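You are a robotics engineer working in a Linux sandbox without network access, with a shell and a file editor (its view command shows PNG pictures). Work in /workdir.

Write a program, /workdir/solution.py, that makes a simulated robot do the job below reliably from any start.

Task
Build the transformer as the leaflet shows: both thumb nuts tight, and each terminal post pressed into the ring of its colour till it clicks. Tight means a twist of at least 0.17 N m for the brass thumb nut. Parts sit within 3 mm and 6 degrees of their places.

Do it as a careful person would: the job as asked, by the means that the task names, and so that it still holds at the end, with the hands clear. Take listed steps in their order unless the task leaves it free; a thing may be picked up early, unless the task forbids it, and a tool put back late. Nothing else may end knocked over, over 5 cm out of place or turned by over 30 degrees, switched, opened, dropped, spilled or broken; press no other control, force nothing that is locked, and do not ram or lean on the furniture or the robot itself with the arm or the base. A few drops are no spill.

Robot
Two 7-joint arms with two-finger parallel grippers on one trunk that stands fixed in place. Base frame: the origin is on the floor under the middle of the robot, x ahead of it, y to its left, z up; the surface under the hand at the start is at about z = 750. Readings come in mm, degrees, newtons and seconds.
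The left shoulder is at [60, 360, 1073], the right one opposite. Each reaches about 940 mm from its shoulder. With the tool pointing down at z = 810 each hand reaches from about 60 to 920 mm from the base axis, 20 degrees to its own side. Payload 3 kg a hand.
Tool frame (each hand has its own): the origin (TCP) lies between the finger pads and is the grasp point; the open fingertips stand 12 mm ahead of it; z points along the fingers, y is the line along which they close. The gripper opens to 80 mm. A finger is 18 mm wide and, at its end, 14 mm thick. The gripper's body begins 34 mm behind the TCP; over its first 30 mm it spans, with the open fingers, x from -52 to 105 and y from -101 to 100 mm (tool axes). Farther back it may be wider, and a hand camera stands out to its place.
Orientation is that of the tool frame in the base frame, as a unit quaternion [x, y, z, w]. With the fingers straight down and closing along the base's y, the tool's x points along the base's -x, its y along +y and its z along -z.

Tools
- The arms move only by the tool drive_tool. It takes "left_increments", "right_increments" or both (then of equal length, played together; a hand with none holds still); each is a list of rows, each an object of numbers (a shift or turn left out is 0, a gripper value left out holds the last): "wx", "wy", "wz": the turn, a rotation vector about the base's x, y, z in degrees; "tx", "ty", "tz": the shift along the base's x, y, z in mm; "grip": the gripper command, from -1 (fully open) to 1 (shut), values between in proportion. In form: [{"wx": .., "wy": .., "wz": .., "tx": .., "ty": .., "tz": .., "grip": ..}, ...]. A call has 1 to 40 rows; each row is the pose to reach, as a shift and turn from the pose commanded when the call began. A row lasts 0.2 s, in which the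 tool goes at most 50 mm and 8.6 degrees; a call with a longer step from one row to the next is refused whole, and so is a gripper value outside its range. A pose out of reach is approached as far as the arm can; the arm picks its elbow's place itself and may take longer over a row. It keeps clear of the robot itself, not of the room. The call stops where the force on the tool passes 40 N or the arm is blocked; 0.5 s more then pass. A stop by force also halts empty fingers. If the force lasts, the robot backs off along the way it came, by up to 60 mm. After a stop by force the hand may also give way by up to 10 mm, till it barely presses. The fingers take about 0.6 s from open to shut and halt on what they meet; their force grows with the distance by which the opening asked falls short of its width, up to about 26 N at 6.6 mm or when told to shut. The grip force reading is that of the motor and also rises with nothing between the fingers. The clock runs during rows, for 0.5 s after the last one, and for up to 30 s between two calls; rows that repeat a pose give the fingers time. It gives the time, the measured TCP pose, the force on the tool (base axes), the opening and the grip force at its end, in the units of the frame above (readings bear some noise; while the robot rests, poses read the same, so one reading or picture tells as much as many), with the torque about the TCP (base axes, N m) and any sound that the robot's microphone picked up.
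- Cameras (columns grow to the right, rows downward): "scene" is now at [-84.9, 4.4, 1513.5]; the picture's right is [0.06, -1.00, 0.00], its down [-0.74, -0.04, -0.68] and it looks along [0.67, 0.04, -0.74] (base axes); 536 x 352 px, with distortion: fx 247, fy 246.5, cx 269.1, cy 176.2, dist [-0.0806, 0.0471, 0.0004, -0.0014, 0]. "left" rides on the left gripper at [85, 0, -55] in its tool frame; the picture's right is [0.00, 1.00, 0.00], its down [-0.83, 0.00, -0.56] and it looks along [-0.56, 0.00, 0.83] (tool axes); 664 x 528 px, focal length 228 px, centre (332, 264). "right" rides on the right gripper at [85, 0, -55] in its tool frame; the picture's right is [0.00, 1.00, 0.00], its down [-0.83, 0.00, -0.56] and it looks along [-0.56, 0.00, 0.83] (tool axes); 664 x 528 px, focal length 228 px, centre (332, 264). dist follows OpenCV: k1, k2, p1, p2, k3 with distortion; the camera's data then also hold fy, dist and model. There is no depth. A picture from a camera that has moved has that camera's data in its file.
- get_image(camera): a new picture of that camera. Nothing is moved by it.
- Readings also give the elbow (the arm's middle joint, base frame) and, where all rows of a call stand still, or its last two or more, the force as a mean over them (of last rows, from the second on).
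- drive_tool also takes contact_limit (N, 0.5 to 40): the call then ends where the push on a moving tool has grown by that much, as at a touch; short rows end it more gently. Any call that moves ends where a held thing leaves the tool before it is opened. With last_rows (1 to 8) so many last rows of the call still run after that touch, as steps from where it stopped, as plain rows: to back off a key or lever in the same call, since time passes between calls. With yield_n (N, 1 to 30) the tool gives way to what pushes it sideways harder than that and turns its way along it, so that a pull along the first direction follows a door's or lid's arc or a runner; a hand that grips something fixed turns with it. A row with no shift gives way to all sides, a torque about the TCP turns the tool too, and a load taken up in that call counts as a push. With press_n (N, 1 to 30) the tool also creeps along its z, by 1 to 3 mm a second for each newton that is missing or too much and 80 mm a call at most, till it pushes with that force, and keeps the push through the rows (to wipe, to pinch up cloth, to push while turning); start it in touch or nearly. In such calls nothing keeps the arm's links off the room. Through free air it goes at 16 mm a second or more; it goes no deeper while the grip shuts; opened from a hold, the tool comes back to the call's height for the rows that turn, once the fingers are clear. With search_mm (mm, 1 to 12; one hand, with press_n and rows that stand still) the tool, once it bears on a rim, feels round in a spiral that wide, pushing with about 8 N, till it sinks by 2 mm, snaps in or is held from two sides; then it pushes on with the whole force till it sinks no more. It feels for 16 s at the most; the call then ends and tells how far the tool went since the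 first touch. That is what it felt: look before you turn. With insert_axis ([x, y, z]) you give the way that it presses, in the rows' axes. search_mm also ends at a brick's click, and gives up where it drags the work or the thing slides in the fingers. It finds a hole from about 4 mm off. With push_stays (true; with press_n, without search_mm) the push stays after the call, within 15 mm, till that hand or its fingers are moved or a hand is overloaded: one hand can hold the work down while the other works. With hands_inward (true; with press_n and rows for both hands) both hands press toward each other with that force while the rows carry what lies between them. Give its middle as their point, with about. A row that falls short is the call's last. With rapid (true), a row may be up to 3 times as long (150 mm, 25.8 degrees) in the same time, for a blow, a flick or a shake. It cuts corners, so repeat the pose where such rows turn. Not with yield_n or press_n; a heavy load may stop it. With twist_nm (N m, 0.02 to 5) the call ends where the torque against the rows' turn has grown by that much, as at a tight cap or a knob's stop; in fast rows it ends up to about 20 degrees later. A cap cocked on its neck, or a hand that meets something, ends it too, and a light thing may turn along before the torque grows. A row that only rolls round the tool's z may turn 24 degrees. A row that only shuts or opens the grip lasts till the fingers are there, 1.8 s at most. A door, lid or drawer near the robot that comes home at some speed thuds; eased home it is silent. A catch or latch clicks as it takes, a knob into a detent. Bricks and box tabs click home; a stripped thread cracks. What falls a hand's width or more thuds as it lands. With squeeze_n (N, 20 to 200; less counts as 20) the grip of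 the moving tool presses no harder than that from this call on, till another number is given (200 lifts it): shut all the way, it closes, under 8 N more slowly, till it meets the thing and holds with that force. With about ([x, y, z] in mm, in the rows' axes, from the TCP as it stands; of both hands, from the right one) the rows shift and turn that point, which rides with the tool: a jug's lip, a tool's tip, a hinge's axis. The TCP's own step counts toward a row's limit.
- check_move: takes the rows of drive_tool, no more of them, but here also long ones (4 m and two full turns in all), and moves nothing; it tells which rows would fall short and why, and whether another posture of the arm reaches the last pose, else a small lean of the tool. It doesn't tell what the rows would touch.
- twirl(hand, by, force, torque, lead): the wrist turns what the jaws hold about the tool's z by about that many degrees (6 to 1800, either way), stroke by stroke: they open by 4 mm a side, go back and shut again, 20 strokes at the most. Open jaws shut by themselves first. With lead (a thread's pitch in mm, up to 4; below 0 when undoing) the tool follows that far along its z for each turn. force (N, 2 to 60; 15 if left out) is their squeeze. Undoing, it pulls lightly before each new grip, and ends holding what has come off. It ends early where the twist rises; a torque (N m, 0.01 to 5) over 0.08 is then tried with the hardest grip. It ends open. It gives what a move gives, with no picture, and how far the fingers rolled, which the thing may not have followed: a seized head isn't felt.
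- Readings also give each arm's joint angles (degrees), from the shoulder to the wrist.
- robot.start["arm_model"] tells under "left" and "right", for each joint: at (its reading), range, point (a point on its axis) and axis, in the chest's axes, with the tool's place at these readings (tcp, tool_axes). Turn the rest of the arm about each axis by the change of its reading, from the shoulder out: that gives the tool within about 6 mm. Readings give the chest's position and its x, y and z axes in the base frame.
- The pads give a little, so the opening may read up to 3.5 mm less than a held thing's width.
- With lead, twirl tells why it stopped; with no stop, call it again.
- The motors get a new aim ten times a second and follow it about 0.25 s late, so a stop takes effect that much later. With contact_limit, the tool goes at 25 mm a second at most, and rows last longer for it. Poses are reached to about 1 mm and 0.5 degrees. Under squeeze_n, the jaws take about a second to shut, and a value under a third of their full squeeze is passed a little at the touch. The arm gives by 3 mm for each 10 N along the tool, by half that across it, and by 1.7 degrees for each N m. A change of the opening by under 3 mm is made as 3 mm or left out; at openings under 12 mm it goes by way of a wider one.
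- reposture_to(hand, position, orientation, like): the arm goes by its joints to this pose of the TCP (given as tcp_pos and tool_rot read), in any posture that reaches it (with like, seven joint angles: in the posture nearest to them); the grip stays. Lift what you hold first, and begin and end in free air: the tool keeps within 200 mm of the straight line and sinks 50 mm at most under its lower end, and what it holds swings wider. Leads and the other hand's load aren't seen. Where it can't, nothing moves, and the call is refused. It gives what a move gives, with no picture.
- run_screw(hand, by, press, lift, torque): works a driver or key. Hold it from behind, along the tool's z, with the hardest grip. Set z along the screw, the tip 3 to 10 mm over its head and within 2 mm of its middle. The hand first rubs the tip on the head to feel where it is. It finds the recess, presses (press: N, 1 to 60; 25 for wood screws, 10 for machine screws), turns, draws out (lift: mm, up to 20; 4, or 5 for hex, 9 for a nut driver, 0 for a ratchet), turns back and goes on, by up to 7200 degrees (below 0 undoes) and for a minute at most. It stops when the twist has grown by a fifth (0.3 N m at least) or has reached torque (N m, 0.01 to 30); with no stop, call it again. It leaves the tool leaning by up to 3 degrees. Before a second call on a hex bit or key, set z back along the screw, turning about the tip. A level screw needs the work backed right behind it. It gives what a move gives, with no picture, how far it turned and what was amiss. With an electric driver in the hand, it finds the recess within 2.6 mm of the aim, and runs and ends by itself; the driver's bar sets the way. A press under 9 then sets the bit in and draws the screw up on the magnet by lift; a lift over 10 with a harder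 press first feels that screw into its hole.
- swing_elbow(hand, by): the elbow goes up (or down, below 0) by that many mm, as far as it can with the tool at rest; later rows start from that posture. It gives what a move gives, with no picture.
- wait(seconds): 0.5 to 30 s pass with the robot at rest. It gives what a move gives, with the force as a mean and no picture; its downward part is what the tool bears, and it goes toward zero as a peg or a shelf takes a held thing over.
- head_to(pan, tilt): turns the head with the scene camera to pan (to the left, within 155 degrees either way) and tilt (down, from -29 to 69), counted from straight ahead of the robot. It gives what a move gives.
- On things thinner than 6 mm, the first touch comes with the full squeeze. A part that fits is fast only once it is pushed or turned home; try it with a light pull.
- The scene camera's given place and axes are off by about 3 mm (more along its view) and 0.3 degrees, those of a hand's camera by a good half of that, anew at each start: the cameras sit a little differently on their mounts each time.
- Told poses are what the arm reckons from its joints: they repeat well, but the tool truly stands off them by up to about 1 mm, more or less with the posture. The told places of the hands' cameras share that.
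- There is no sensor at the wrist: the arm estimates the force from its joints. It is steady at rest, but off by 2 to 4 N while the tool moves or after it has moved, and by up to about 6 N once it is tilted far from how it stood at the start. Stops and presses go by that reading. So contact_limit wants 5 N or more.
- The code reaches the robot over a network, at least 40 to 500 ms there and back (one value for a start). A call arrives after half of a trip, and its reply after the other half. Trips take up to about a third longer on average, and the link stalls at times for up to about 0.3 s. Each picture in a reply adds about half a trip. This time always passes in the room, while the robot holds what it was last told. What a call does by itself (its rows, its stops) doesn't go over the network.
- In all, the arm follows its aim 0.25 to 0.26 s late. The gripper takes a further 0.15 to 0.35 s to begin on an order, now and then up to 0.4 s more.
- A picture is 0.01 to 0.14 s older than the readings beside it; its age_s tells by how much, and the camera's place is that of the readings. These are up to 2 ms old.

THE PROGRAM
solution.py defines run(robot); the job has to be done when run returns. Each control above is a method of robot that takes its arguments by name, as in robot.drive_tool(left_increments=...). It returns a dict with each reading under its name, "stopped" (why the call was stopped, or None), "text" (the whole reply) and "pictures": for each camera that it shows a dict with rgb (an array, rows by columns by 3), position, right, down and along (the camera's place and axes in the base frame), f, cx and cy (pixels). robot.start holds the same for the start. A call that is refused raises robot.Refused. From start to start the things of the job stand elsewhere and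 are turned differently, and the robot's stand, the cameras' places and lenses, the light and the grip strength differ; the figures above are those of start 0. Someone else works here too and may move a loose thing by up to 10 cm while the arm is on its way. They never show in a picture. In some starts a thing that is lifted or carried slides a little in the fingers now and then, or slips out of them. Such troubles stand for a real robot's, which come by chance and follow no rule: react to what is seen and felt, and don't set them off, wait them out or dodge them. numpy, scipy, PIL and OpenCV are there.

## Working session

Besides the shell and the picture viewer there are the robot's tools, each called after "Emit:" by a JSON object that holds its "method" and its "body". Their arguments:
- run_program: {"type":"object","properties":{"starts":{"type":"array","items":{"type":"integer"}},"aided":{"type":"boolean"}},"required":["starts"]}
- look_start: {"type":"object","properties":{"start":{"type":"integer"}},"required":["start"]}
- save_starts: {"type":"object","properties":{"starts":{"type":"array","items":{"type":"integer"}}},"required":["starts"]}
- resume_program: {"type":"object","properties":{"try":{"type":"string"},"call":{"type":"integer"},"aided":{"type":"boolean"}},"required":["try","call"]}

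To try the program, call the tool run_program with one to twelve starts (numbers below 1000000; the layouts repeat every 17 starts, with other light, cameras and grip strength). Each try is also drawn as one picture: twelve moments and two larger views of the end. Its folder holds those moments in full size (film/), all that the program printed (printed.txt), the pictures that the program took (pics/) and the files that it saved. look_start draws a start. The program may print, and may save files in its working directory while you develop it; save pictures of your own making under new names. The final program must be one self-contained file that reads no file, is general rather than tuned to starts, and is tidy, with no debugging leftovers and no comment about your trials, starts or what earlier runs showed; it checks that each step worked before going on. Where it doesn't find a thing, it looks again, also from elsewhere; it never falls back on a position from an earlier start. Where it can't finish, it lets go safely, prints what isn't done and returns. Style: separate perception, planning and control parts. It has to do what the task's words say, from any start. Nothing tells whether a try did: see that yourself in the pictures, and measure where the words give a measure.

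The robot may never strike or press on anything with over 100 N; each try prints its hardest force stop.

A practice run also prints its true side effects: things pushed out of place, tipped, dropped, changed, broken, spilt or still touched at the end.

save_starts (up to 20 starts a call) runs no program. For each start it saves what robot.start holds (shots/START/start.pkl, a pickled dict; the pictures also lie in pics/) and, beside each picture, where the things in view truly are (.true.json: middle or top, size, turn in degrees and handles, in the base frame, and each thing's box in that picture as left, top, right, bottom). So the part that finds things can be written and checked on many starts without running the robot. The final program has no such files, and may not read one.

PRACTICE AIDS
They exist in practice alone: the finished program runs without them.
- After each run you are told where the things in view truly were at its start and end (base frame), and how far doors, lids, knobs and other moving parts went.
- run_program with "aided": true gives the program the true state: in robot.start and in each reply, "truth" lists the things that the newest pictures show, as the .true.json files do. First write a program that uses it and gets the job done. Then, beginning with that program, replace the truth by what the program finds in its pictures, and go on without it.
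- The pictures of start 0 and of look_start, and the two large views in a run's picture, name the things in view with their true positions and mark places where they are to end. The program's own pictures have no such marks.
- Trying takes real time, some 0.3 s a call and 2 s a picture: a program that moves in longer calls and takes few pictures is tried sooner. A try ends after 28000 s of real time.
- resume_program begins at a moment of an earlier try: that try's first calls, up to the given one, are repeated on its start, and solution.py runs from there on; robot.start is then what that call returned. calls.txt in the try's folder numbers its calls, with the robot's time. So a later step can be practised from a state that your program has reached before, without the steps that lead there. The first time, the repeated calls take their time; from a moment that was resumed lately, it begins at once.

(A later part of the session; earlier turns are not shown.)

```bash
cd /workdir && cat dev.py cp.py lg t25.py load.py build.sh ed.py
```

```text
# ---- development logging (not part of the final program)
import pickle, time, traceback
np.set_printoptions(precision=1, suppress=True, linewidth=200)
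_LOG = open('log.txt', 'w', buffering=1)
_N = [0]; _TR = []
def _log(*a): print(*a, file=_LOG)
class _Robot:
    def __init__(s, r): s.r, s.start, s.Refused = r, r.start, r.Refused
    def __getattr__(s, k):
        def call(**kw):
            rep = getattr(s.r, k)(**kw); _N[0] += 1
            if k == 'get_image':
                _log(f'  #{_N[0]} image', kw['camera'])
                _TR[:] = rep.get('truth', [])
                return rep
            h = kw.get('hand') or ('left' if 'left_increments' in kw else 'right')
            rows = kw.get(h + '_increments', [])
            o = {a: b for a, b in kw.items() if a not in ('hand', h + '_increments', 'insert_axis')}
            extra = [l[:150] for l in rep['text'].split('\n') if l and not re.match(r'(left|right|chest|head|time|stopped|stops so)', l)]
            if 'time' in rep:
                _log(f'  #{_N[0]} t{rep["time"]:.0f} {h[0]}', k if k != 'drive_tool' else f'{len(rows)}r', o or '', np.array(rep[h + '_tcp_pos']), 'F', np.array(rep[h + '_contact_force']), 'op', rep[h + '_opening'],
                     ('STOP ' + rep['stopped'].split('; the comm')[0][:130]) if rep['stopped'] else '', *extra)
            return rep
        return call
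def _wrap(cls, name, before=None, after=None):
    f = getattr(cls, name)
    def g(*a, **k):
        if before: _log(before(*a, **k))
        r = f(*a, **k)
        if after: _log(after(r, *a, **k))
        return r
    setattr(cls, name, g)
def _true(kind, middle):
    ts = [t for t in _TR if kind.name.split()[-1] in t['name'] and kind.name.split()[0] in t['name']]
    if not ts: return ''
    t = min(ts, key=lambda t: norm(t['centre'] - middle))
    return f" TRUE{np.array(t['centre']) - middle} tilt{t.get('tilt')}"
def _mid(kind, frame): return apply(frame, (kind.shape.corners.min(0) + kind.shape.corners.max(0)) / 2)
def _vs(w):
    off = []
    for t in _TR:
        ds = [norm(_mid(k.kind, k.frame) - t['centre']) for k in w.known() if k.kind.name.split()[-1] in t['name']]
        if re.search('spacer|coil|yoke|sleeve|board|nut|post', t['name']) and min(ds, default=99) > 5: off.append((t['name'], t['centre'], t.get('tilt')))
    return f'OFF{off}' if off else ''
def _fr(f): return f'{f[:3,3]} {heading(f[:,0]):.1f}' if f is not None else 'None'
_wrap(World, 'follow', after=lambda r, w, t, v, reach, *a: f' follow {t.kind.name} {reach:.0f} {r} q{t.quality:.2f} {_fr(t.base)} rest{t.kind.rests.index(t.rest)}' + _true(t.kind, _mid(t.kind, t.frame)))
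_wrap(World, 'follow_core', after=lambda r, w, *a: f' core {r} q{w.core.quality:.2f} {_fr(w.core.frame)}')
_wrap(World, 'height_seen', after=lambda r, w, seat, *a: f' seen_on q{seat.part.quality:.2f} {r if r is None else round(r,1)}')
_wrap(Hand, 'tighten', before=lambda h, s, *a: f'TIGHTEN {h.name} {s.x} {a[1:]}')
_wrap(Hand, 'press_home', before=lambda h, s, *a: f'PRESS')
_wrap(Hand, 'resists', after=lambda r, *a: f' resists {r}')
_wrap(World, 'review', after=lambda r, w, *a: f' review missing {[t.kind.name for t in w.missing()]} ' + _vs(w))
_wrap(World, 'find_perched', after=lambda r, w, t, *a: f' perched {t.kind.name} q{t.quality:.2f} {_fr(t.frame)}')
_wrap(Builder, 'clear_up', before=lambda b: f'CLEAR {b.doubt}')
_wrap(World, 'survey', after=lambda r, w, *a: 'SURVEY ' + '; '.join(f'{t.kind.name} q{t.quality:.2f}' for t in w.things if t.frame is None or t.quality < 0.6) + f' missing {[t.kind.name for t in w.missing()]}')
_wrap(World, 'ring_colours', after=lambda r, *a: f' rings {r}')
_wrap(Arm, 'settle', after=lambda r, a, t, *x: f' settled err {a.tool[:3,3]-t[:3,3]} off {r}')
_wrap(Hand, 'height_over', after=lambda r, h, s: f' height {r:.1f} (seat {s.height} entry {s.entry})')
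_wrap(Hand, 'take', before=lambda h, t, g: f'TAKE {h.name} {t.kind.name} {_fr(t.base)} yaw{g.yaw} l{g.lean} s{g.skew} r{g.roll} a{g.along} g{g.gap} ')
_wrap(Hand, 'set_down', before=lambda h, b, *a: f'DOWN {_fr(b)}')
_wrap(Hand, 'bring_over', before=lambda h, s, y: f'OVER x{s.x} yaw{y}')
_hs = hold_seen
def hold_seen(kind, hold, view):
    r = _hs(kind, hold, view)
    _log(f' hold q{r[1]:.2f} {r[0][:3,3]} d{r[0][:3,3]-hold[:3,3]} {to_rotvec(r[0][:3,:3]@hold[:3,:3].T)}' + _true(kind, _mid(kind, view.tool @ r[0]))); return r
_T = Trouble.__init__
def _ti(s, m): _log('TROUBLE', m); Exception.__init__(s, m)
Trouble.__init__ = _ti
_B = []
def _dump(b):
    w = b.world; ix = lambda t: None if t is None else w.things.index(t)
    return dict(things=[(t.frame, t.rest and t.kind.rests.index(t.rest), t.seat, t.quality) for t in w.things], fixtures=[t.frame for t in w.fixtures],
                bench=None, parts=[(ix(s.part), s.side, s.firm, s.snug, s.tight) for s in b.seats + b.post_seats],
                hands={k: (h.mount, h.wood, h.aim, h.opening, ix(h.held), h.hold) for k, h in b.hands.items()})
_STATES = {}
_look = Arm.look
def _lk(a):
    v = _look(a); _STATES[_N[0]] = dict(_dump(_B[0]), hand=a.side); return v
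Arm.look = _lk
_adv = Builder.advance
def _advance(b, seat):
    _log(f'ADVANCE after #{_N[0]} {seat}'); _STATES[-_N[0]] = _dump(b); _adv(b, seat)
Builder.advance = _advance
_init = Builder.__init__
RESUME = None
def _bi(b, robot):
    _init(b, robot); _B.append(b)
    if RESUME:
        import base64, zlib
        n, st, bare = pickle.loads(zlib.decompress(base64.b64decode(RESUME))); w = b.world; _N[0] = n
        for t, (f, r, s, q) in zip(w.things, st['things']): t.frame, t.rest, t.seat, t.quality = f, None if r is None else t.kind.rests[r], s, q
        w.fixtures = [Thing(BLOCK, f, BLOCK.rests[0]) for f in st['fixtures']]
        m = w.bench = BenchMap.__new__(BenchMap); m.grid = area_grid(BENCH_AREA, MAP_STEP, TABLE); m.bare = bare
        m.room = ndimage.distance_transform_edt(m.bare) * MAP_STEP; m.points = m._obstacles()
        if len(st['parts']) > len(b.seats): b.post_seats = [Seat(POSTS[c], x, 8, 18) for c, x in zip(POST_COLOURS, SOCKET_X)]
        b.core_seen = True
        for s, p in zip(b.seats + b.post_seats, st['parts']): s.part = None if p[0] is None else w.things[p[0]]; s.side, s.firm, s.snug, s.tight = p[1:]
        for k, h in b.hands.items(): h.mount, h.wood, h.aim = st['hands'][k][:3]
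Builder.__init__ = _bi
_run = run
def run(robot):
    try: _run(_Robot(robot))
    except Exception: _log(traceback.format_exc()); print(traceback.format_exc()[-300:])
    finally: pickle.dump((_STATES, _B[0].world.bench and _B[0].world.bench.bare), open('states.pkl', 'wb'))
from load import *
import os
def pic(run,n):
    "n: number of the call in log.txt"
    imgs=[(int(m.group(1)),m.group(2)) for m in re.finditer(r'#(\d+) image (\w+)',open(f'/workdir/runs/{run}/log.txt').read())]
    fs=[f for f in sorted(glob.glob(f'/workdir/runs/{run}/pics/*.png')) if not os.path.basename(f).startswith('000')]
    if len(fs)!=len(imgs): fs=fs[len(fs)-len(imgs):]
    f=fs[[i for i,_ in imgs].index(n)]
    p=json.load(open(f[:-4]+'.json')); p['rgb']=cv2.imread(f)[:,:,::-1]
    return p
def state(run,n):
    S,bare=pickle.load(open(f'/workdir/runs/{run}/states.pkl','rb')); st=S[n]; w=World()
    for t,(f,r,s,q) in zip(w.things,st['things']): t.frame,t.rest,t.seat,t.quality=f,None if r is None else t.kind.rests[r],s,q
    w.fixtures=[Thing(BLOCK,f,BLOCK.rests[0]) for f in st['fixtures']]
    if bare is not None:
        m=w.bench=BenchMap.__new__(BenchMap); m.grid=area_grid(BENCH_AREA,MAP_STEP,TABLE); m.bare=bare
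        m.room=ndimage.distance_transform_edt(m.bare)*MAP_STEP; m.points=m._obstacles()
    return w,st
def view(run,n):
    w,st=state(run,n); mount,wood,aim,op,held,hold=st['hands'][st['hand']]
    return View(pic(run,n),op,mount,wood),w,(None if held is None else w.things[held]),hold
def crop(p,box=(150,60,514,400),z=1.5):
    return cv2.resize(gam(p['rgb'][box[1]:box[3],box[0]:box[2],::-1]),None,fx=z,fy=z,interpolation=cv2.INTER_CUBIC)[::-1,::-1]
if __name__=='__main__':
    ns=sys.argv[2:]; tile([crop(pic(sys.argv[1],int(n)),z=1.2 if len(ns)>4 else 1.7) for n in ns],3 if len(ns)>4 else 2)
#!/bin/bash
# lg run : the log less plain moves
grep -v -E "^  #[0-9]+ (image|t[0-9]+ [lr] [0-9]+r +(\{'contact_limit': 14.0\} )?\[[^]]*\] F \[[^]]*\] op [0-9.]+ $)" runs/$1/log.txt | cut -c1-${2:-230}
from cp import *
import time
S,bare=pickle.load(open('runs/015_start5/states.pkl','rb'))
th=S[-257]['things']; th[1]=(th[1][0],0,)+th[1][2:]
pickle.dump((S,bare),open('runs/015_start5/states.pkl','wb'))
w,st=state('015_start5',-257)
seat=[s for s in leaflet_seats() if s.kind is BOARD][0]
t=time.time(); p=next_move(w,[w.board],seat); print(time.time()-t, p and (p.side,p.cost,p.grip.along,p.grip.lean,p.spot,p.trail and len(p.trail)))
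import glob,pickle,json,sys
for _f in sorted(glob.glob('/workdir/src/*.py')): exec(compile(open(_f).read(),_f,'exec'))
np.set_printoptions(precision=2,suppress=True,linewidth=160)
def gam(im,g=0.7): return (255*(np.clip(im,0,255)/255.)**g).astype('u1')
def draw(view,edges_list,z=4,pad=15,size=None):
    P=[view.project(e.points) for e in edges_list]; A=np.vstack(P)
    lo=np.maximum(np.floor(A.min(0)-pad),0).astype(int); hi=np.minimum(np.ceil(A.max(0)+pad),[664,528]).astype(int)
    if (hi-lo).min()<5: lo=np.array([0,0]);hi=np.array([664,528])
    if size: z=size/max(hi-lo)
    im=gam(cv2.resize(view.rgb[lo[1]:hi[1],lo[0]:hi[0],::-1],None,fx=z,fy=z,interpolation=cv2.INTER_CUBIC))
    for p,c in zip(P,[(255,0,255),(255,255,0),(0,255,0),(0,0,255)]*9):
        for q in p: cv2.circle(im,tuple(np.clip(np.round(((q-lo+.5)*z-.5)*16),-1e6,1e6).astype(int)),18,c,-1,shift=4)
    return im[::-1,::-1]
def tile(ims,n,name='v.png'):
    h=max(i.shape[0] for i in ims); w=max(i.shape[1] for i in ims)
    out=np.zeros((h*((len(ims)+n-1)//n),w*n,3),'u1')
    for k,i in enumerate(ims): out[k//n*h:k//n*h+i.shape[0],k%n*w:k%n*w+i.shape[1]]=i
    cv2.imwrite(name,out)
def shots(run):
    return [(c,o['tag'],o['pictures'][c],o['read'][c+'_opening'],o) for c,o in pickle.load(open(f'runs/{run}/shots.pkl','rb'))]
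#!/bin/bash
# build.sh [extra files]: concatenate sources into solution.py
cd /workdir; cat src/*.py "$@" > solution.py; python3 -c "
import re
s=open('/workdir/solution.py').read().rstrip()+'\n'; open('/workdir/solution.py','w').write(s); compile(s,'solution.py','exec')"
def sub(f,a,b,n=1):
    f=f if '.py' in f else [x for x in __import__('glob').glob('/workdir/src/*.py') if x.split('/')[-1].startswith(f+'_')][0]
    s=open(f).read(); assert s.count(a)==n,(f,a,s.count(a)); open(f,'w').write(s.replace(a,b))
def cut(f,a,b,new):
    "replace from a up to (not including) b; b=None: to the end"
    f=f if '.py' in f else [x for x in __import__('glob').glob('/workdir/src/*.py') if x.split('/')[-1].startswith(f+'_')][0]
    s=open(f).read(); assert s.count(a)==1,(f,a,s.count(a)); i=s.index(a); j=len(s) if b is None else s.index(b,i+1); open(f,'w').write(s[:i]+new+s[j:])
```

```bash
cd /workdir && for s in 1 3 6 14 7 12; do echo "=== $s"; grep -E "^(TROUBLE|SURVEY|Traceback| review| perched| resists| rings)" runs/018_start$s/log.txt | cut -c1-200 | uniq -c; done
```

```text
=== 1
      1 SURVEY  missing []
      1 TROUBLE the right arm was stopped: stopped in row 20 (right hand): the held thing left the tool; the commanded pose is now the measured one
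      1  review missing [] 
      3  resists True
      1  resists False
      1  resists True
      1  resists False
      2  resists True
      1  rings ['black', 'red', 'yellow', 'green', 'blue']
      1 TROUBLE the left arm was stopped: stopped in row 5 (left hand): the held thing left the tool; the commanded pose is now the measured one
      1  review missing [] 
      1 TROUBLE the right arm has no clear way
      1  review missing [] 
      1 TROUBLE the right arm has no clear way
      1  review missing [] 
      1 TROUBLE the right arm has no clear way
      1  review missing [] 
      1 TROUBLE the right arm has no clear way
      1  review missing [] 
      1 TROUBLE the right arm has no clear way
      1  review missing [] 
      1 TROUBLE the right arm has no clear way
      1  review missing [] 
      1 TROUBLE the right arm has no clear way
      1  review missing [] 
      1 TROUBLE the right arm has no clear way
      1  review missing [] 
      1 TROUBLE the right arm has no clear way
      1  review missing [] 
      1 TROUBLE the right arm has no clear way
      1  review missing [] 
=== 3
      1 SURVEY  missing []
      1 TROUBLE the copper coil is not where it was
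      1  review missing [] 
      1 SURVEY  missing []
      1 TROUBLE there is no way to get at a yoke
      1  review missing [] 
      1 SURVEY  missing []
      1 TROUBLE there is no way to get at a yoke
      1  review missing [] 
      1 SURVEY  missing []
      1 TROUBLE there is no way to get at a yoke
      1  review missing [] 
      1 SURVEY  missing []
      1 TROUBLE there is no way to get at a yoke
      1  review missing [] 
      1 SURVEY  missing []
      1 TROUBLE there is no way to get at a yoke
      1  review missing [] 
      1 SURVEY  missing []
      1 TROUBLE there is no way to get at a yoke
      1  review missing [] 
      1 SURVEY  missing []
      1 TROUBLE there is no way to get at a yoke
      1  review missing [] 
      1 SURVEY  missing []
      1 TROUBLE there is no way to get at a yoke
      1  review missing [] 
      1 SURVEY  missing []
      1 TROUBLE there is no way to get at a yoke
      1  review missing [] 
      1 SURVEY  missing []
      1 TROUBLE there is no way to get at a yoke
      1  review missing [] 
=== 6
      1 SURVEY  missing []
      1 TROUBLE the left arm was stopped: stopped in row 10 (left hand): the held thing left the tool; the commanded pose is now the measured one
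      1  review missing [] 
      1 TROUBLE the left hand met something 12 mm early
      1  review missing [] 
      1 TROUBLE the sleeve does not go on
      1  review missing [] 
      2  resists False
      1  resists True
      1  resists False
      3  resists True
      1  resists False
      2  resists True
      1  rings ['black', 'red', 'yellow', 'green', 'blue']
      1 TROUBLE the right arm has no clear way
      1  review missing [] 
      1 TROUBLE the right arm fell short by 15 mm and 4 degrees
      1  review missing [] 
      1 TROUBLE the right arm was stopped: stopped in row 18 (right hand): the held thing left the tool; the commanded pose is now the measured one
      1  review missing [] 
=== 14
      1 SURVEY  missing []
      2  resists False
      4  resists True
      1  rings ['black', 'red', 'yellow', 'green', 'blue']
      1 SURVEY  missing []
      1 TROUBLE there is no way to get at a blue post
      1  review missing [] 
      1 SURVEY  missing []
      1 TROUBLE there is no way to get at a blue post
      1  review missing [] 
      1 SURVEY  missing []
      1 TROUBLE there is no way to get at a blue post
      1  review missing [] 
      1 SURVEY  missing []
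      1 TROUBLE there is no way to get at a blue post
      1  review missing [] 
      1 SURVEY  missing []
      1 TROUBLE there is no way to get at a blue post
      1  review missing [] 
      1 SURVEY  missing []
      1 TROUBLE there is no way to get at a blue post
      1  review missing [] 
      1 SURVEY  missing []
      1 TROUBLE there is no way to get at a blue post
      1  review missing [] 
      1 SURVEY  missing []
      1 TROUBLE there is no way to get at a blue post
      1  review missing [] 
      1 SURVEY  missing []
      1 TROUBLE there is no way to get at a blue post
      1  review missing [] 
      1 SURVEY  missing []
      1 TROUBLE there is no way to get at a blue post
      1  review missing [] 
=== 7
      1 SURVEY  missing []
      1  resists False
      4  resists True
      1  rings ['black', 'red', 'yellow', 'green', 'blue']
=== 12
      1 SURVEY  missing []
      2  resists False
      4  resists True
      1  rings ['black', 'red', 'yellow', 'green', 'blue']
```

```bash
cd /workdir && for s in 6 14; do echo "=== $s"; grep -E "^(ADVANCE|TAKE|DOWN|PRESS|TIGHTEN|TROUBLE)" runs/018_start$s/log.txt | cut -c1-120 | awk '/^ADVANCE/{printf "\n%s %s ", $3, $5" "$6; next}{printf "| %s ", $0}' | cut -c1-220; done
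```

```text
=== 6

#26 left spacer | TAKE left spacer [686.5  98.2 750. ] 56.4 yaw0 l0.0 s0.0 r0.0 a0 g7  
#41 right spacer | TAKE right spacer [594.4 126.  750. ] 51.9 yaw90 l0.0 s0.0 r0.0 a0 g7  
#60 left copper | TAKE left copper coil [683.4  21.5 750. ] 85.3 yaw0 l0.0 s0.0 r0.0 a0 g7  
#75 right copper | TAKE right copper coil [475.3 251.5 750. ] 66.3 yaw90 l0.0 s0.0 r0.0 a0 g7  
#90 left spacer | TAKE left spacer [433.3 -54.7 750. ] 85.9 yaw90 l0.0 s0.0 r0.0 a0 g7  
#105 right spacer | TAKE right spacer [438.3  69.1 750. ] 49.4 yaw90 l0.0 s0.0 r0.0 a0 g7  
#126 left taped | TAKE left taped coil [555.8 -62.  750. ] 8.7 yaw180 l0.0 s0.0 r0.0 a0 g7  
#141 right taped | TAKE left taped coil [806.8 170.  750. ] 47.8 yaw90 l0 s0 r0 a0 g7  | DOWN [615.  75. 750.] 150.0 | TROUBLE the left arm was stopped: stopped in row 10 (left hand): the held thing left the tool; the co
#154 right taped | TAKE left taped coil [745.6 138.9 750. ] 83.2 yaw90 l0 s0 r0 a0 g7  | DOWN [615.  75. 750.] 150.0 
#164 right taped | TAKE right taped coil [615.3  74.5 750. ] 149.9 yaw90 l0.0 s0.0 r0.0 a0 g7  
#182 yoke  | TAKE left yoke [768.5 -81.  750. ] 101.8 yaw0 l15 s0 r0 a78 g7  
#191 yoke  | TAKE left yoke [747.1  21.8 750. ] 101.8 yaw0 l0.0 s0.0 r0.0 a0 g7  | PRESS 
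#214 left sleeve | TAKE left sleeve [ 485. -132.  750.] -1.1 yaw195 l0.0 s0.0 r0.0 a0 g7  | TROUBLE the left hand met something 12 mm early 
#226 left sleeve | TAKE left sleeve [ 485.1 -132.2  750. ] -1.7 yaw90 l0.0 s0.0 r0.0 a0 g7  
#242 right sleeve | TAKE right sleeve [ 912.8 -364.9  750. ] -0.1 yaw45 l-50 s0 r0 a0 g7  | DOWN [615.  50. 750.] -75.0 
#254 right sleeve | TAKE right sleeve [615.1  50.6 750. ] -75.0 yaw15 l0.0 s0.0 r0.0 a0 g7  | TROUBLE the sleeve does not go on | DOWN [615.  50. 750.] 105.0 
#283 right sleeve | TAKE right sleeve [614.1  52.4 750. ] 105.3 yaw210 l0.0 s0.0 r0.0 a0 g7  
#296 board  | TAKE right board [ 738.2 -351.4  762. ] -79.2 yaw0 l0.0 s0.0 r0.0 a0 g7  
#313 left nut | TAKE right nut [ 714.4 -551.5  750. ] 0.7 yaw75 l0.0 s0.0 r0.0 a0 g7  
#329 right nut | TAKE left nut [ 429.8 -211.3  750. ] -1.6 yaw15 l0 s0 r0 a0 g7  | DOWN [540.   0. 750.] 15.0 
#340 right nut | TAKE right nut [539.8  -0.2 750. ] 14.8 yaw300 l0.0 s0.0 r0.0 a0 g7  | TIGHTEN right 76.0 (345, False) | TIGHTEN right -76.0 (315, True) | TIGHTEN right 76.0 (345, True) 
#426 black post | TAKE left black post [ 503.5 -162.4  750. ] -3.9 yaw0 l0 s0 r0 a0 g7  | DOWN [ 515. -125.  750.] 180.0 
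#440 black post | TAKE left black post [ 514.8 -125.9  750. ] 179.2 yaw180 l-50.0 s0.0 r0.0 a0.0 g7.0  | PRESS 
#463 red post | TAKE right red post [ 546.7 -304.7  750. ] 177.4 yaw180 l-50.0 s0.0 r0.0 a0.0 g7.0  | TROUBLE the right arm has no clear way | DOWN [ 515. -125.  750.] 90.0 
#481 red post | TAKE right red post [ 513.4 -124.5  750. ] 91.1 yaw180 l-50.0 s0.0 r0.0 a0.0 g7.0  | PRESS 
#501 yellow post | TAKE right yellow post [ 427.6 -274.3  750. ] -173.0 yaw180 l-50.0 s0.0 r0.0 a0.0 g7.0  | TROUBLE the right arm fell short by 15 mm and 4 degrees 
#508 yellow post | TAKE left yellow post [ 428.1 -274.6  750. ] -173.1 yaw180 l-50.0 s0.0 r0.0 a0.0 g7.0  | PRESS 
#529 green post | TAKE right green post [ 657.3 -528.   750. ] 96.3 yaw0 l0 s0 r0 a0 g7  | DOWN [ 515. -125.  750.] -90.0 | TROUBLE the right arm was stopped: stopped in row 18 (right hand): the held thing left the tool;
#541 green post | TAKE right green post [ 578.2 -251.3  750. ] -132.9 yaw180 l-50.0 s0.0 r0.0 a0.0 g7.0  | PRESS 
#564 blue post | TAKE right blue post [ 512.2 -229.4  750. ] -8.7 yaw180 l-15 s0 r0 a0 g7  | DOWN [ 515. -125.  750.] 90.0 
#576 blue post | TAKE right blue post [ 518.7 -126.   750. ] 89.1 yaw180 l-50.0 s0.0 r0.0 a0.0 g7.0  | PRESS 
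=== 14

#26 left spacer | TAKE left spacer [717.7 174.5 750. ] 84.2 yaw0 l0.0 s0.0 r0.0 a0 g7  
#42 right spacer | TAKE right spacer [727.6 -26.5 750. ] 46.1 yaw90 l0.0 s0.0 r0.0 a0 g7  
#63 left copper | TAKE left copper coil [688.9  95.5 750. ] 46.1 yaw90 l0.0 s0.0 r0.0 a0 g7  
#80 right copper | TAKE right copper coil [461.3 274.1 750. ] 33.4 yaw270 l0.0 s0.0 r0.0 a0 g7  
#97 left spacer | TAKE left spacer [827.8 215.4 750. ] 24.3 yaw180 l0.0 s0.0 r0.0 a0 g7  
#114 right spacer | TAKE left spacer [569.9 423.  750. ] 39.0 yaw90 l0.0 s0.0 r0.0 a0 g7  
#137 left taped | TAKE left taped coil [784.3 314.7 750. ] 81.0 yaw90 l0.0 s0.0 r0.0 a0 g7  
#154 right taped | TAKE left taped coil [618.9 252.5 750. ] 70.3 yaw180 l0.0 s0.0 r0.0 a0 g7  
#175 yoke  | TAKE left yoke [808.8  40.5 750. ] 86.3 yaw180 l-15 s0 r6 a0 g7  | DOWN [615. 275. 750.] 0.0 
#185 yoke  | TAKE left yoke [615.8 275.4 750. ] -0.4 yaw180 l0.0 s0.0 r0.0 a0 g7  
#198 left sleeve | TAKE right sleeve [688.  -94.9 750. ] -0.5 yaw150 l0.0 s0.0 r0.0 a0 g7  
#214 right sleeve | TAKE right sleeve [ 606.6 -357.8  750. ] -0.0 yaw210 l0.0 s0.0 r0.0 a0 g7  
#231 board  | TAKE right board [ 814.  -244.8  762. ] -89.4 yaw0 l0.0 s0.0 r0.0 a0 g7  
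#246 left nut | TAKE right nut [ 747.1 -381.8  750. ] -0.9 yaw105 l0.0 s0.0 r0.0 a0 g7  
#262 right nut | TAKE right nut [ 419.7 -315.   750. ] 2.0 yaw120 l-30 s0 r0 a0 g7  | DOWN [615. -50. 750.] 0.0 
#272 right nut | TAKE left nut [615.  -49.9 750. ] -0.2 yaw75 l0.0 s0.0 r0.0 a0 g7  | TIGHTEN left 76.0 (255, False) | TIGHTEN left -76.0 (270, True) | TIGHTEN left 76.0 (255, True) 
#341 black post | TAKE right black post [ 597.2 -220.6  750. ] 14.9 yaw180 l-15 s0 r0 a0 g7  | DOWN [ 465. -200.  750.] 30.0 
#352 black post | TAKE left black post [ 464.  -197.9  750. ] 30.9 yaw180 l-50.0 s0.0 r0.0 a0.0 g7.0  | PRESS 
#375 red post | TAKE right red post [ 638.3 -408.2  750. ] -14.2 yaw180 l-50.0 s0.0 r0.0 a0.0 g7.0  | PRESS 
#400 yellow post | TAKE right yellow post [845.1 -86.4 750. ] 154.0 yaw180 l-50.0 s0.0 r0.0 a0.0 g7.0  
#402 yellow post | TAKE right yellow post [845.9 -87.2 750. ] -25.9 yaw0 l-42 s0 r0 a0 g7  | DOWN [515. 225. 750.] 15.0 
#412 yellow post | TAKE left yellow post [514.8 226.7 750. ] 16.4 yaw180 l-50.0 s0.0 r0.0 a0.0 g7.0  | PRESS 
#435 green post | TAKE right green post [ 565.8 -146.6  750. ] 0.1 yaw180 l-50.0 s0.0 r0.0 a0.0 g7.0  | PRESS 
#454 blue post | TROUBLE there is no way to get at a blue post 
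#478 blue post | TROUBLE there is no way to get at a blue post 
#502 blue post | TROUBLE there is no way to get at a blue post 
#527 blue post | TROUBLE there is no way to get at a blue post 
#551 blue post | TROUBLE there is no way to get at a blue post 
#575 blue post | TROUBLE there is no way to get at a blue post 
#600 blue post | TROUBLE there is no way to get at a blue post 
#624 blue post | TROUBLE there is no way to get at a blue post 
#648 blue post | TROUBLE there is no way to get at a blue post 
#672 blue post | TROUBLE there is no way to get at a blue post 
```

```bash
cd /workdir && awk '/ADVANCE after #214/,/ADVANCE after #296/' runs/018_start6/log.txt | grep -v image | cut -c1-210
```

```text
ADVANCE after #214 the left sleeve at 111 mm
TAKE left sleeve [ 485. -132.  750.] -1.1 yaw195 l0.0 s0.0 r0.0 a0 g7 
  #215 t441 l 15r  [ 485.  -131.3  820.1] F [ 0.3  0.3 -0.4] op 33.9 
 follow sleeve 42 True q0.90 [ 483.3 -132.6  750. ] -1.2 rest0 TRUE[0.7 0.6 0. ] tilt0
  #217 t443 l 2r  [ 483.  -132.6  794.7] F [ 1.6  3.4 -0.7] op 33.9 
  #218 t445 l 6r {'contact_limit': 14.0} [ 483.  -133.4  777.1] F [-0.7  0.4 -0.9] op 33.9 STOP stopped in row 6 (left hand): the force on the tool changed by as much as was asked
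  #219 t446 l 3r {'contact_limit': 14.0} [ 483.4 -133.4  776.7] F [-0.1  2.2  0.5] op 33.9 STOP stopped in row 3 (left hand): the force on the tool changed by as much as was asked
TROUBLE the left hand met something 12 mm early
CLEAR [ 483.4 -133.4  776.7]
  #220 t447 l 1r  [ 483.4 -133.3  776.8] F [-0.2  2.   0.8] op 33.9 
  #221 t448 l 1r  [ 483.4 -133.3  776.8] F [-0.2  2.1  0.7] op 33.9 
  #222 t450 l 6r  [ 483.  -133.1  831.2] F [-0.1  0.1 -1.3] op 33.9 
  #223 t457 l 31r  [ 469.2  520.3 1069.7] F [-0.6  0.3 -0.3] op 33.9 
  #224 t463 r 21r  [ 443.1 -132.6  959.9] F [ 0.1 -1.3  1.3] op 79.8 
  #225 t464 r swing_elbow {'by': 200} [ 443.4 -133.1  959.9] F [0.6 0.2 1.3] op 79.8 
 review missing [] 
ADVANCE after #226 the left sleeve at 111 mm
  #227 t470 r 21r  [ 469.9 -519.4 1069.8] F [-0.1 -0.5  0.5] op 79.8 
TAKE left sleeve [ 485.1 -132.2  750. ] -1.7 yaw90 l0.0 s0.0 r0.0 a0 g7 
  #228 t477 l 30r  [ 484.6 -131.9  819.6] F [-1.3  0.8 -0.7] op 33.9 
 follow sleeve 42 True q0.88 [ 483.9 -131.2  750. ] -1.8 rest0 TRUE[ 0.1 -0.8  0. ] tilt0
  #230 t479 l 2r  [ 483.7 -130.8  794.7] F [0.6 0.7 0. ] op 33.9 
  #231 t481 l 6r {'contact_limit': 14.0} [ 483.6 -130.9  764.5] F [-0.8 -0.6  0.5] op 33.9 
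 settled err [-0.3  0.3 -0.5] off [0. 0. 0.]
  #232 t482 l 1r  [ 483.6 -130.9  764.6] F [-0.6 -0.5  0.5] op 19.0 
OVER x-76.0 yaw90
  #233 t486 l 13r  [655.6 -67.1 929.8] F [-0.7  0.5 -1.7] op 19.0 
 hold q0.76 [-0.1 -0.1 14.1] d[ 0.3 -0.1 -0.4] [ 0.   1.6 -0. ] TRUE[ 0.6 -0.4  0.6] tilt0
 core True q0.85 [ 656.1 -143.   750. ] -89.4
  #235 t487 l 1r  [655.4 -66.4 920.7] F [-0.8  0.6 -0.3] op 19.0 
  #236 t488 l 3r {'contact_limit': 14.0} [655.  -66.6 908.1] F [ 0.3  1.  -0.6] op 19.0 
  #237 t489 l 1r  [655.2 -66.6 915.3] F [ 0.6  1.2 -1.9] op 19.0 
  #238 t490 l 2r {'contact_limit': 14.0} [655.  -66.5 909. ] F [-0.6  2.  -1.1] op 19.0 
 settled err [-0.4  0.1 -0.1] off [0.3 0.  0.7]
  #239 t493 l 10r {'contact_limit': 14.0} [655.4 -65.8 894.4] F [-0.4  3.6  0.3] op 19.0 
 height 130.3 (seat 111.0 entry 141.0)
 height 130.3 (seat 111.0 entry 141.0)
  #240 t495 l 4r {'contact_limit': 14.0} [655.3 -65.8 875.7] F [-2.   4.2  1.8] op 19.0 
 height 111.6 (seat 111.0 entry 141.0)
 height 111.6 (seat 111.0 entry 141.0)
  #241 t496 l 1r  [655.3 -66.6 874.5] F [-1.   1.5 -0.5] op 29.0 
  #242 t498 l 4r  [655.1 -66.3 929.6] F [ 0.8  1.  -1.4] op 29.0 
ADVANCE after #242 the right sleeve at 111 mm
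  #243 t512 l 32r  [ 469.7  520.3 1069.9] F [ 0.2  0.4 -1.6] op 29.0 
TAKE right sleeve [ 912.8 -364.9  750. ] -0.1 yaw45 l-50 s0 r0 a0 g7 
  #244 t518 r 23r  [ 911.1 -366.6  821.8] F [ 0.6  0.9 -0.1] op 33.6 
 follow sleeve 42 True q0.91 [ 912.5 -364.4  750. ] -0.0 rest0 TRUE[-1.5  0.4  0. ] tilt0
  #246 t520 r 2r  [ 910.9 -366.1  796.4] F [0.1 0.8 0.4] op 33.6 
  #247 t522 r 6r {'contact_limit': 14.0} [ 910.6 -366.1  766.1] F [-0.1  2.3  0.4] op 33.6 
 settled err [-0.   0.2 -0. ] off [0. 0. 0.]
  #248 t524 r 1r  [ 910.6 -366.2  766.1] F [0.  2.2 0.5] op 18.9 
DOWN [615.  50. 750.] -75.0
  #249 t531 r 26r  [ 506.4 -149.   884.8] F [ 1.5 -1.   0.7] op 18.9 
  #250 t536 r 18r  [612.6  51.7 796.7] F [ 1.2 -0.9  1.4] op 18.9 
  #251 t538 r 6r {'contact_limit': 14.0} [612.5  51.8 766.6] F [ 1.7 -1.1  1.2] op 18.9 
  #252 t539 r 1r  [612.5  51.7 766.6] F [ 1.8 -1.   1.2] op 33.8 
  #253 t540 r 4r  [612.8  51.3 821.4] F [ 1.1 -0.8  0.3] op 33.8 
 follow sleeve 72 True q0.90 [615.1  50.6 750. ] -75.0 rest0 TRUE[-0.1 -0.6  0. ] tilt0
ADVANCE after #254 the right sleeve at 111 mm
TAKE right sleeve [615.1  50.6 750. ] -75.0 yaw15 l0.0 s0.0 r0.0 a0 g7 
  #255 t544 r 10r  [615.3  50.6 819.5] F [0.4 0.7 1. ] op 33.8 
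  #256 t545 r swing_elbow {'by': 200} [615.7  50.4 820.6] F [0.6 0.  1.3] op 33.8 
 follow sleeve 42 True q0.80 [615.8  50.2 750. ] -75.0 rest0 TRUE[-0.8 -0.2  0. ] tilt0
  #258 t547 r 2r  [615.4  50.5 794.2] F [ 0.6 -0.3  1.7] op 33.8 
  #259 t549 r 6r {'contact_limit': 14.0} [615.5  51.2 764. ] F [ 1.  -0.3  1.9] op 33.8 
  #260 t550 r 1r  [615.6  50.1 771.5] F [0.  1.1 0. ] op 33.8 
  #261 t551 r 2r {'contact_limit': 14.0} [615.7  50.5 765.2] F [ 0.6 -0.1  1.8] op 33.8 
 settled err [-0.1  0.3  0.2] off [ 0.2 -0.7  0.7]
  #262 t552 r 1r  [615.8  50.4 765.2] F [ 0.6 -0.2  1.9] op 18.9 
OVER x76.0 yaw285
  #263 t557 r 19r  [ 656.6 -218.7  931. ] F [1.5 1.6 1.1] op 18.9 
 hold q0.71 [ 0.6  0.  14.5] d[ 0.2  0.  -0.7] [-0.   1.7  0. ] TRUE[-0.   0.7 -0.3] tilt0
 core True q0.91 [ 658.3 -141.9  750. ] -89.9
  #265 t559 r 1r  [ 657.2 -216.9  921.2] F [ 0.1 -0.5  1. ] op 18.9 
  #266 t560 r 3r {'contact_limit': 14.0} [ 658.4 -216.8  909.2] F [ 0.4 -1.7  1.5] op 18.9 
  #267 t561 r 1r  [ 658.1 -217.9  914.7] F [1.2 0.7 1.5] op 18.9 
  #268 t562 r 2r {'contact_limit': 14.0} [ 658.2 -218.   908.6] F [0.2 0.2 1.4] op 18.9 
  #269 t563 r 1r  [ 658.2 -217.9  915.6] F [0.8 0.1 1.5] op 18.9 
  #270 t564 r 2r {'contact_limit': 14.0} [ 658.4 -217.9  910.1] F [1.2 0.7 1.6] op 18.9 
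 settled err [-0.1 -0.1  0.6] off [ 0.3 -0.6  0.9]
  #271 t567 r 10r {'contact_limit': 14.0} [ 658.4 -217.3  900.6] F [0.7 1.8 1.6] op 17.9 STOP stopped in row 10 (right hand): the force on the tool changed by as much as was asked
  #272 t569 r 4r {'contact_limit': 14.0} [ 658.4 -217.4  900.4] F [-1.9  2.8  9.8] op 17.9 
 height 135.9 (seat 111.0 entry 141.0)
  #273 t574 r 2r {'press_n': 8, 'search_mm': 4} [ 658.  -217.3  900.2] F [2.  2.1 2.2] op 17.9 STOP stopped in row 2 (right hand): it sank and bears again, or is held from two sides the right tool went since th
 height 135.7 (seat 111.0 entry 141.0)
TROUBLE the sleeve does not go on
CLEAR [ 658.  -217.3  900.2]
  #274 t575 r 1r  [ 658.1 -217.3  900.5] F [2.1 1.5 3.1] op 17.9 
  #275 t577 r 6r  [ 657.6 -217.8  955. ] F [ 0.8  0.3 -0.2] op 17.9 
DOWN [615.  50. 750.] 105.0
  #276 t581 r 16r  [614.9  49.9 795.9] F [0.  0.8 2.2] op 17.9 
  #277 t583 r 6r {'contact_limit': 14.0} [615.   50.  770.2] F [-1.9 -2.3 10.2] op 17.9 
  #278 t585 r 1r  [615.1  50.  770.2] F [1.2 1.  1. ] op 33.9 
  #279 t586 r 4r  [614.7  49.3 820.1] F [ 0.6 -0.1 -0.1] op 33.9 
 follow sleeve 72 True q0.85 [614.1  52.4 750. ] 105.3 rest0 TRUE[-0.1 -0.4  0. ] tilt0
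  #281 t588 r 1r  [614.7  49.4 821.3] F [ 0.7 -0.3  1.1] op 33.9 
  #282 t591 r 9r  [ 618.2 -216.7  959.4] F [ 1. -1.  1.] op 80.0 
 review missing [] 
ADVANCE after #283 the right sleeve at 111 mm
TAKE right sleeve [614.1  52.4 750. ] 105.3 yaw210 l0.0 s0.0 r0.0 a0 g7 
  #284 t598 r 20r  [614.4  52.3 819.5] F [1.8 0.6 1.5] op 33.8 
 follow sleeve 42 True q0.79 [614.8  51.6 750. ] 105.7 rest0 TRUE[-0.8  0.4  0. ] tilt0
  #286 t600 r 2r  [614.1  51.8 794.7] F [ 0.4 -0.1  1.8] op 33.8 
  #287 t602 r 6r {'contact_limit': 14.0} [614.8  51.5 765.6] F [0.3 0.8 2.4] op 33.8 
 settled err [-0.  -0.1  0.6] off [0. 0. 0.]
  #288 t603 r 1r  [614.8  51.5 764.5] F [0.9 0.2 1.6] op 18.9 
OVER x76.0 yaw150
  #289 t607 r 15r  [ 657.9 -218.   930.9] F [ 0.5 -0.1  0.9] op 18.9 
 hold q0.58 [-0.2 -0.  14. ] d[-0.1 -0.  -1.6] [0. 0. 0.] TRUE[-0.5  0.6  0.1] tilt1
 core True q0.86 [ 657.4 -141.9  750. ] -89.7
  #291 t609 r 1r  [ 657.4 -217.7  920.9] F [ 1.  -0.1  2.3] op 18.9 
  #292 t610 r 3r {'contact_limit': 14.0} [ 657.8 -218.   909.2] F [0.5 0.4 1.6] op 18.9 
 settled err [0.  0.1 0.2] off [0. 0. 0.]
  #293 t613 r 10r {'contact_limit': 14.0} [ 656.8 -218.6  894.4] F [-1.4 -1.8  2.6] op 18.9 
 height 130.4 (seat 111.0 entry 141.0)
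 height 130.4 (seat 111.0 entry 141.0)
  #294 t614 r 4r {'contact_limit': 14.0} [ 657.1 -218.7  875.4] F [-3.4 -3.1  5.8] op 18.9 
 height 111.4 (seat 111.0 entry 141.0)
 height 111.4 (seat 111.0 entry 141.0)
  #295 t616 r 1r  [ 657.1 -218.7  875.5] F [-0.6 -0.5  3.3] op 28.8 
  #296 t618 r 4r  [ 657.8 -217.6  930.4] F [1.2 0.6 2.3] op 28.8 
ADVANCE after #296 the board
```

```bash
cd /workdir && awk '/ADVANCE after #463/,/ADVANCE after #508/' runs/018_start6/log.txt | grep -v image | cut -c1-230; grep -h "^ hold" runs/018_*/log.txt | awk '{print}' | grep -v "d\[ *-\?0\.[0-9] *-\?0\.[0-9]* *-\?[01]\.[0-9]* *\] \[ *-\?0\.[0-9]* *-\?0\.[0-9]* *-\?0" | cut -c1-150
```

```text
ADVANCE after #463 the red post
  #464 t1394 l 33r  [ 469.8  520.1 1070.7] F [-0.5  1.7 -1.1] op 0.0 
TAKE right red post [ 546.7 -304.7  750. ] 177.4 yaw180 l-50.0 s0.0 r0.0 a0.0 g7.0 
  #465 t1400 r 23r  [ 539.  -318.3  794.6] F [0.1 0.4 0.7] op 28.3 
  #466 t1402 r 3r  [ 543.9 -304.1  821.7] F [ 0.3 -0.5  0.7] op 28.3 
 follow red post 50 True q0.90 [ 545.5 -304.   750. ] 178.8 rest0
  #468 t1404 r 2r  [ 542.4 -303.7  796.4] F [0.6 0.3 0.8] op 28.3 
  #469 t1406 r 6r {'contact_limit': 14.0} [ 542.7 -303.9  766.3] F [1.1 0.2 1.3] op 28.3 
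 settled err [-0.1 -0.   0.2] off [0. 0. 0.]
  #470 t1407 r 1r  [ 542.7 -303.9  766.2] F [1.1 0.2 1.4] op 13.8 
OVER x-22.0 yaw225
TROUBLE the right arm has no clear way
CLEAR [ 542.7 -303.9  766.2]
  #471 t1410 r 1r  [ 542.7 -303.9  766.2] F [1.2 0.3 1.3] op 13.8 
  #472 t1412 r 6r  [ 542.3 -303.8  820.7] F [ 0.9 -0.2 -0.1] op 13.8 
DOWN [ 515. -125.  750.] 90.0
  #473 t1416 r 17r  [ 515.1 -122.3  796.2] F [ 1.  -2.   2.2] op 13.8 
  #474 t1418 r swing_elbow {'by': 200} [ 514.6 -121.9  796.6] F [ 0.7 -1.6  0.3] op 13.8 
  #475 t1420 r 6r {'contact_limit': 14.0} [ 514.8 -122.5  767.2] F [ 0.4 -2.6  0.9] op 13.8 
  #476 t1421 r 1r  [ 514.9 -122.4  766.8] F [ 1.2 -1.4  0.7] op 28.6 
  #477 t1423 r 4r  [ 514.9 -122.9  822. ] F [ 1.3 -1.5  0.5] op 28.6 
 follow red post 80 True q0.88 [ 513.4 -124.5  750. ] 91.1 rest0
  #479 t1425 r 3r  [ 514.8 -122.7  872.6] F [ 0.9 -1.6  0.5] op 28.6 
  #480 t1428 r 14r  [ 503.2 -304.5  959.8] F [ 0.1 -0.2  1.3] op 80.0 
 review missing [] 
ADVANCE after #481 the red post
TAKE right red post [ 513.4 -124.5  750. ] 91.1 yaw180 l-50.0 s0.0 r0.0 a0.0 g7.0 
  #482 t1434 r 16r  [ 513.3 -122.3  821.5] F [ 0.7 -1.6  1.8] op 28.2 
 follow red post 50 True q0.82 [ 513.3 -124.9  750. ] 89.7 rest0
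  #484 t1435 r 2r  [ 513.8 -123.3  796. ] F [ 1.4 -1.9  1.7] op 28.2 
  #485 t1437 r 6r {'contact_limit': 14.0} [ 513.8 -122.5  766.1] F [ 2.3 -0.7  1.6] op 28.2 
 settled err [ 0.5 -0.2 -0. ] off [0. 0. 0.]
  #486 t1438 r 1r  [ 513.8 -122.5  766. ] F [ 2.4 -0.7  1.4] op 13.8 
OVER x-22.0 yaw210
  #487 t1443 r 18r  [ 662.8 -128.5  970.5] F [-0.8  2.3  0.6] op 13.8 
 hold q0.84 [ 1.3 -0.2 15.1] d[ 0.1 -0.2 -0.1] [0. 0. 0.]
 core True q0.87 [ 657.8 -140.7  750. ] -90.0
  #489 t1445 r 4r  [ 662.6 -126.4  921.6] F [1.  1.4 1.5] op 13.8 
  #490 t1446 r 3r {'contact_limit': 14.0} [ 662.8 -126.5  909.5] F [0.3 2.6 1.1] op 13.8 
  #491 t1448 r 1r  [ 661.7 -126.5  914.8] F [-0.1  2.5  0. ] op 13.8 
  #492 t1449 r 2r {'contact_limit': 14.0} [ 661.8 -126.4  909.5] F [0.4 1.9 1.4] op 13.8 
 settled err [-0.2 -0.   0.1] off [-0.6  0.1 -0.1]
  #493 t1450 r 6r {'contact_limit': 14.0} [ 662.1 -126.5  900.2] F [-0.4  2.3  0.6] op 13.8 
 height 12.8 (seat 8.0 entry 18.0)
  #494 t1452 r 1r  [ 662.1 -126.5  900.3] F [-0.5  2.3  0.7] op 21.8 
  #495 t1454 r 4r  [ 661.5 -126.7  955.3] F [1.8 1.9 0.9] op 21.8 
PRESS
  #496 t1457 r 9r  [ 658.3 -118.7  959.9] F [0.5 0.6 1.3] op 0.0 
 core True q0.97 [ 658.6 -141.6  750. ] -89.9
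  #498 t1460 r 7r {'contact_limit': 14.0} [ 659.  -119.8  930.1] F [0.3 0.6 0.4] op 0.0 
 settled err [ 0.4 -0.2  0.1] off [0. 0. 0.]
  #499 t1462 r 10r {'contact_limit': 14.0} [ 659.3 -119.8  915.8] F [-2.4 -0.7 13.1] op 0.0 
  #500 t1465 r 10r {'press_n': 26} [ 659.2 -120.1  914.9] F [-8.2 -2.7 25.3] op 0.0  heard: snap
  #501 t1466 r 4r  [ 659.2 -119.6  957.4] F [1.7 0.  1.2] op 0.0 
ADVANCE after #501 the yellow post
TAKE right yellow post [ 427.6 -274.3  750. ] -173.0 yaw180 l-50.0 s0.0 r0.0 a0.0 g7.0 
  #502 t1471 r 16r  [ 432.8 -269.9  809.3] F [0.2 0.7 0.8] op 28.0 
TROUBLE the right arm fell short by 15 mm and 4 degrees
CLEAR [ 432.8 -269.9  809.3]
  #503 t1472 r 1r  [ 440.9 -264.5  797.6] F [-1.1 -0.1  1.9] op 28.0 
  #504 t1473 r 1r  [ 440.8 -264.8  797.5] F [-0.9 -0.2  1.6] op 28.0 
  #505 t1475 r 6r  [ 440.7 -264.2  853.1] F [0.1 0.1 1.1] op 28.0 
  #506 t1481 r 23r  [ 403.9 -269.3  911.5] F [1.5 0.3 0.6] op 80.0 
  #507 t1482 r 3r  [ 400.2 -270.4  959.5] F [-0.2  1.5  1.5] op 80.0 
 review missing [] 
ADVANCE after #508 the yellow post
 hold q0.91 [ 0.2 -0.  18.7] d[-0.2 -0.   4.8] [ 0.  0. -0.] TRUE[0.2 0.2 1.2] tilt0
 hold q0.68 [-0.1 -0.  14.8] d[-0.  -0.  -0.6] [0. 0. 0.] TRUE[ 0.7 -1.   0.4] tilt0
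 hold q0.90 [-0.4  0.  14.5] d[-0.5  0.  -0.6] [ 0.  -1.7  0. ] TRUE[ 1.2  0.9 -0.1] tilt0
 hold q0.87 [ 0.1  0.  13.6] d[-0.   0.  -0.4] [-0.  0.  0.] TRUE[1.  1.2 1.4] tilt0
 hold q0.78 [-0.2  0.2 11.5] d[-0.1  0.2 -3. ] [-0.  -0.   0.1] TRUE[ 0.  -0.5 -2.2] tilt0
 hold q0.65 [-0.1  0.  14.2] d[-0.  0. -1.] [0. 0. 0.] TRUE[-0.1 -0.1 -1.2] tilt1
 hold q0.92 [-0.5  0.1 14.4] d[-0.5  0.1 -0.6] [ 0.  -2.4  0. ] TRUE[-0.2 -0.6 -0.5] tilt0
 hold q0.83 [ 1.1  0.1 15.6] d[ 0.   0.1 -0.1] [-0. -0. -0.]
 hold q0.57 [ 0.1  0.  24.1] d[0. 0. 0.] [ 0. -0. -0.] TRUE[-0.5 -0.6  1.3] tilt1
 hold q0.88 [ 0.5  0.1 14.7] d[ 0.6  0.1 -0.3] [-0.   2.1  0. ] TRUE[ 0.6 -0.2 -0.3] tilt0
 hold q0.60 [ 0.5 -0.  14.7] d[-0.  -0.  -0.4] [-0.  0. -0.] TRUE[ 0.2  0.1 -0.1] tilt0
 hold q0.90 [-0.4 -0.  14.6] d[-0.3 -0.  -0.3] [-0.  -1.8  0. ] TRUE[1.  0.8 0.2] tilt0
 hold q0.87 [ 0.1  0.1 14.4] d[ 0.   0.1 -0.7] [-0. -0.  0.] TRUE[ 1.  -1.2  1.2] tilt0
 hold q0.87 [ 0.1 -0.1 18.9] d[-0.  -0.1  0.1] [ 0.1  0.  -0.1] TRUE[0.1 0.2 1.8] tilt0
 hold q0.80 [ 0.2 -0.2 12.5] d[ 0.  -0.2 -0.8] [ 0.  0. -0.] TRUE[ 0.6  0.3 -0.1] tilt0
 hold q0.76 [-0.1 -0.1 14.1] d[ 0.3 -0.1 -0.4] [ 0.   1.6 -0. ] TRUE[ 0.6 -0.4  0.6] tilt0
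 hold q0.71 [ 0.6  0.  14.5] d[ 0.2  0.  -0.7] [-0.   1.7  0. ] TRUE[-0.   0.7 -0.3] tilt0
 hold q0.88 [-0.1  0.  13.4] d[-0.   0.  -0.1] [0.  0.  0.1] TRUE[-0.1 -0.7  0.9] tilt0
 hold q0.86 [-0.1  0.  18.4] d[0.  0.  0.2] [0. 0. 0.] TRUE[ 0.1 -0.2  1.2] tilt0
 hold q0.80 [-0.1 -0.  12.3] d[ 0.2 -0.  -2.5] [ 0.   0.  -0.2] TRUE[ 0.3 -0.3 -0.3] tilt0
 hold q0.82 [-0.4 -0.  13.7] d[ 0.2 -0.  -1.5] [ 0.   1.7 -0. ] TRUE[ 1.2 -0.7  0.2] tilt0
 hold q0.84 [ 0.5  0.  14.4] d[ 0.5  0.  -0.8] [-0.   2.3 -0.1] TRUE[ 1.1 -1.2  0. ] tilt0
 hold q0.64 [-10.3   0.1  13.6] d[0.  0.1 0.5] [-0.1  0.  -0. ] TRUE[1.1 0.1 0.1] tilt0
 hold q0.87 [-0.9  0.  14.5] d[-0.5  0.  -0.1] [ 0.  -1.5  0. ] TRUE[1.9 0.7 0.2] tilt0
```

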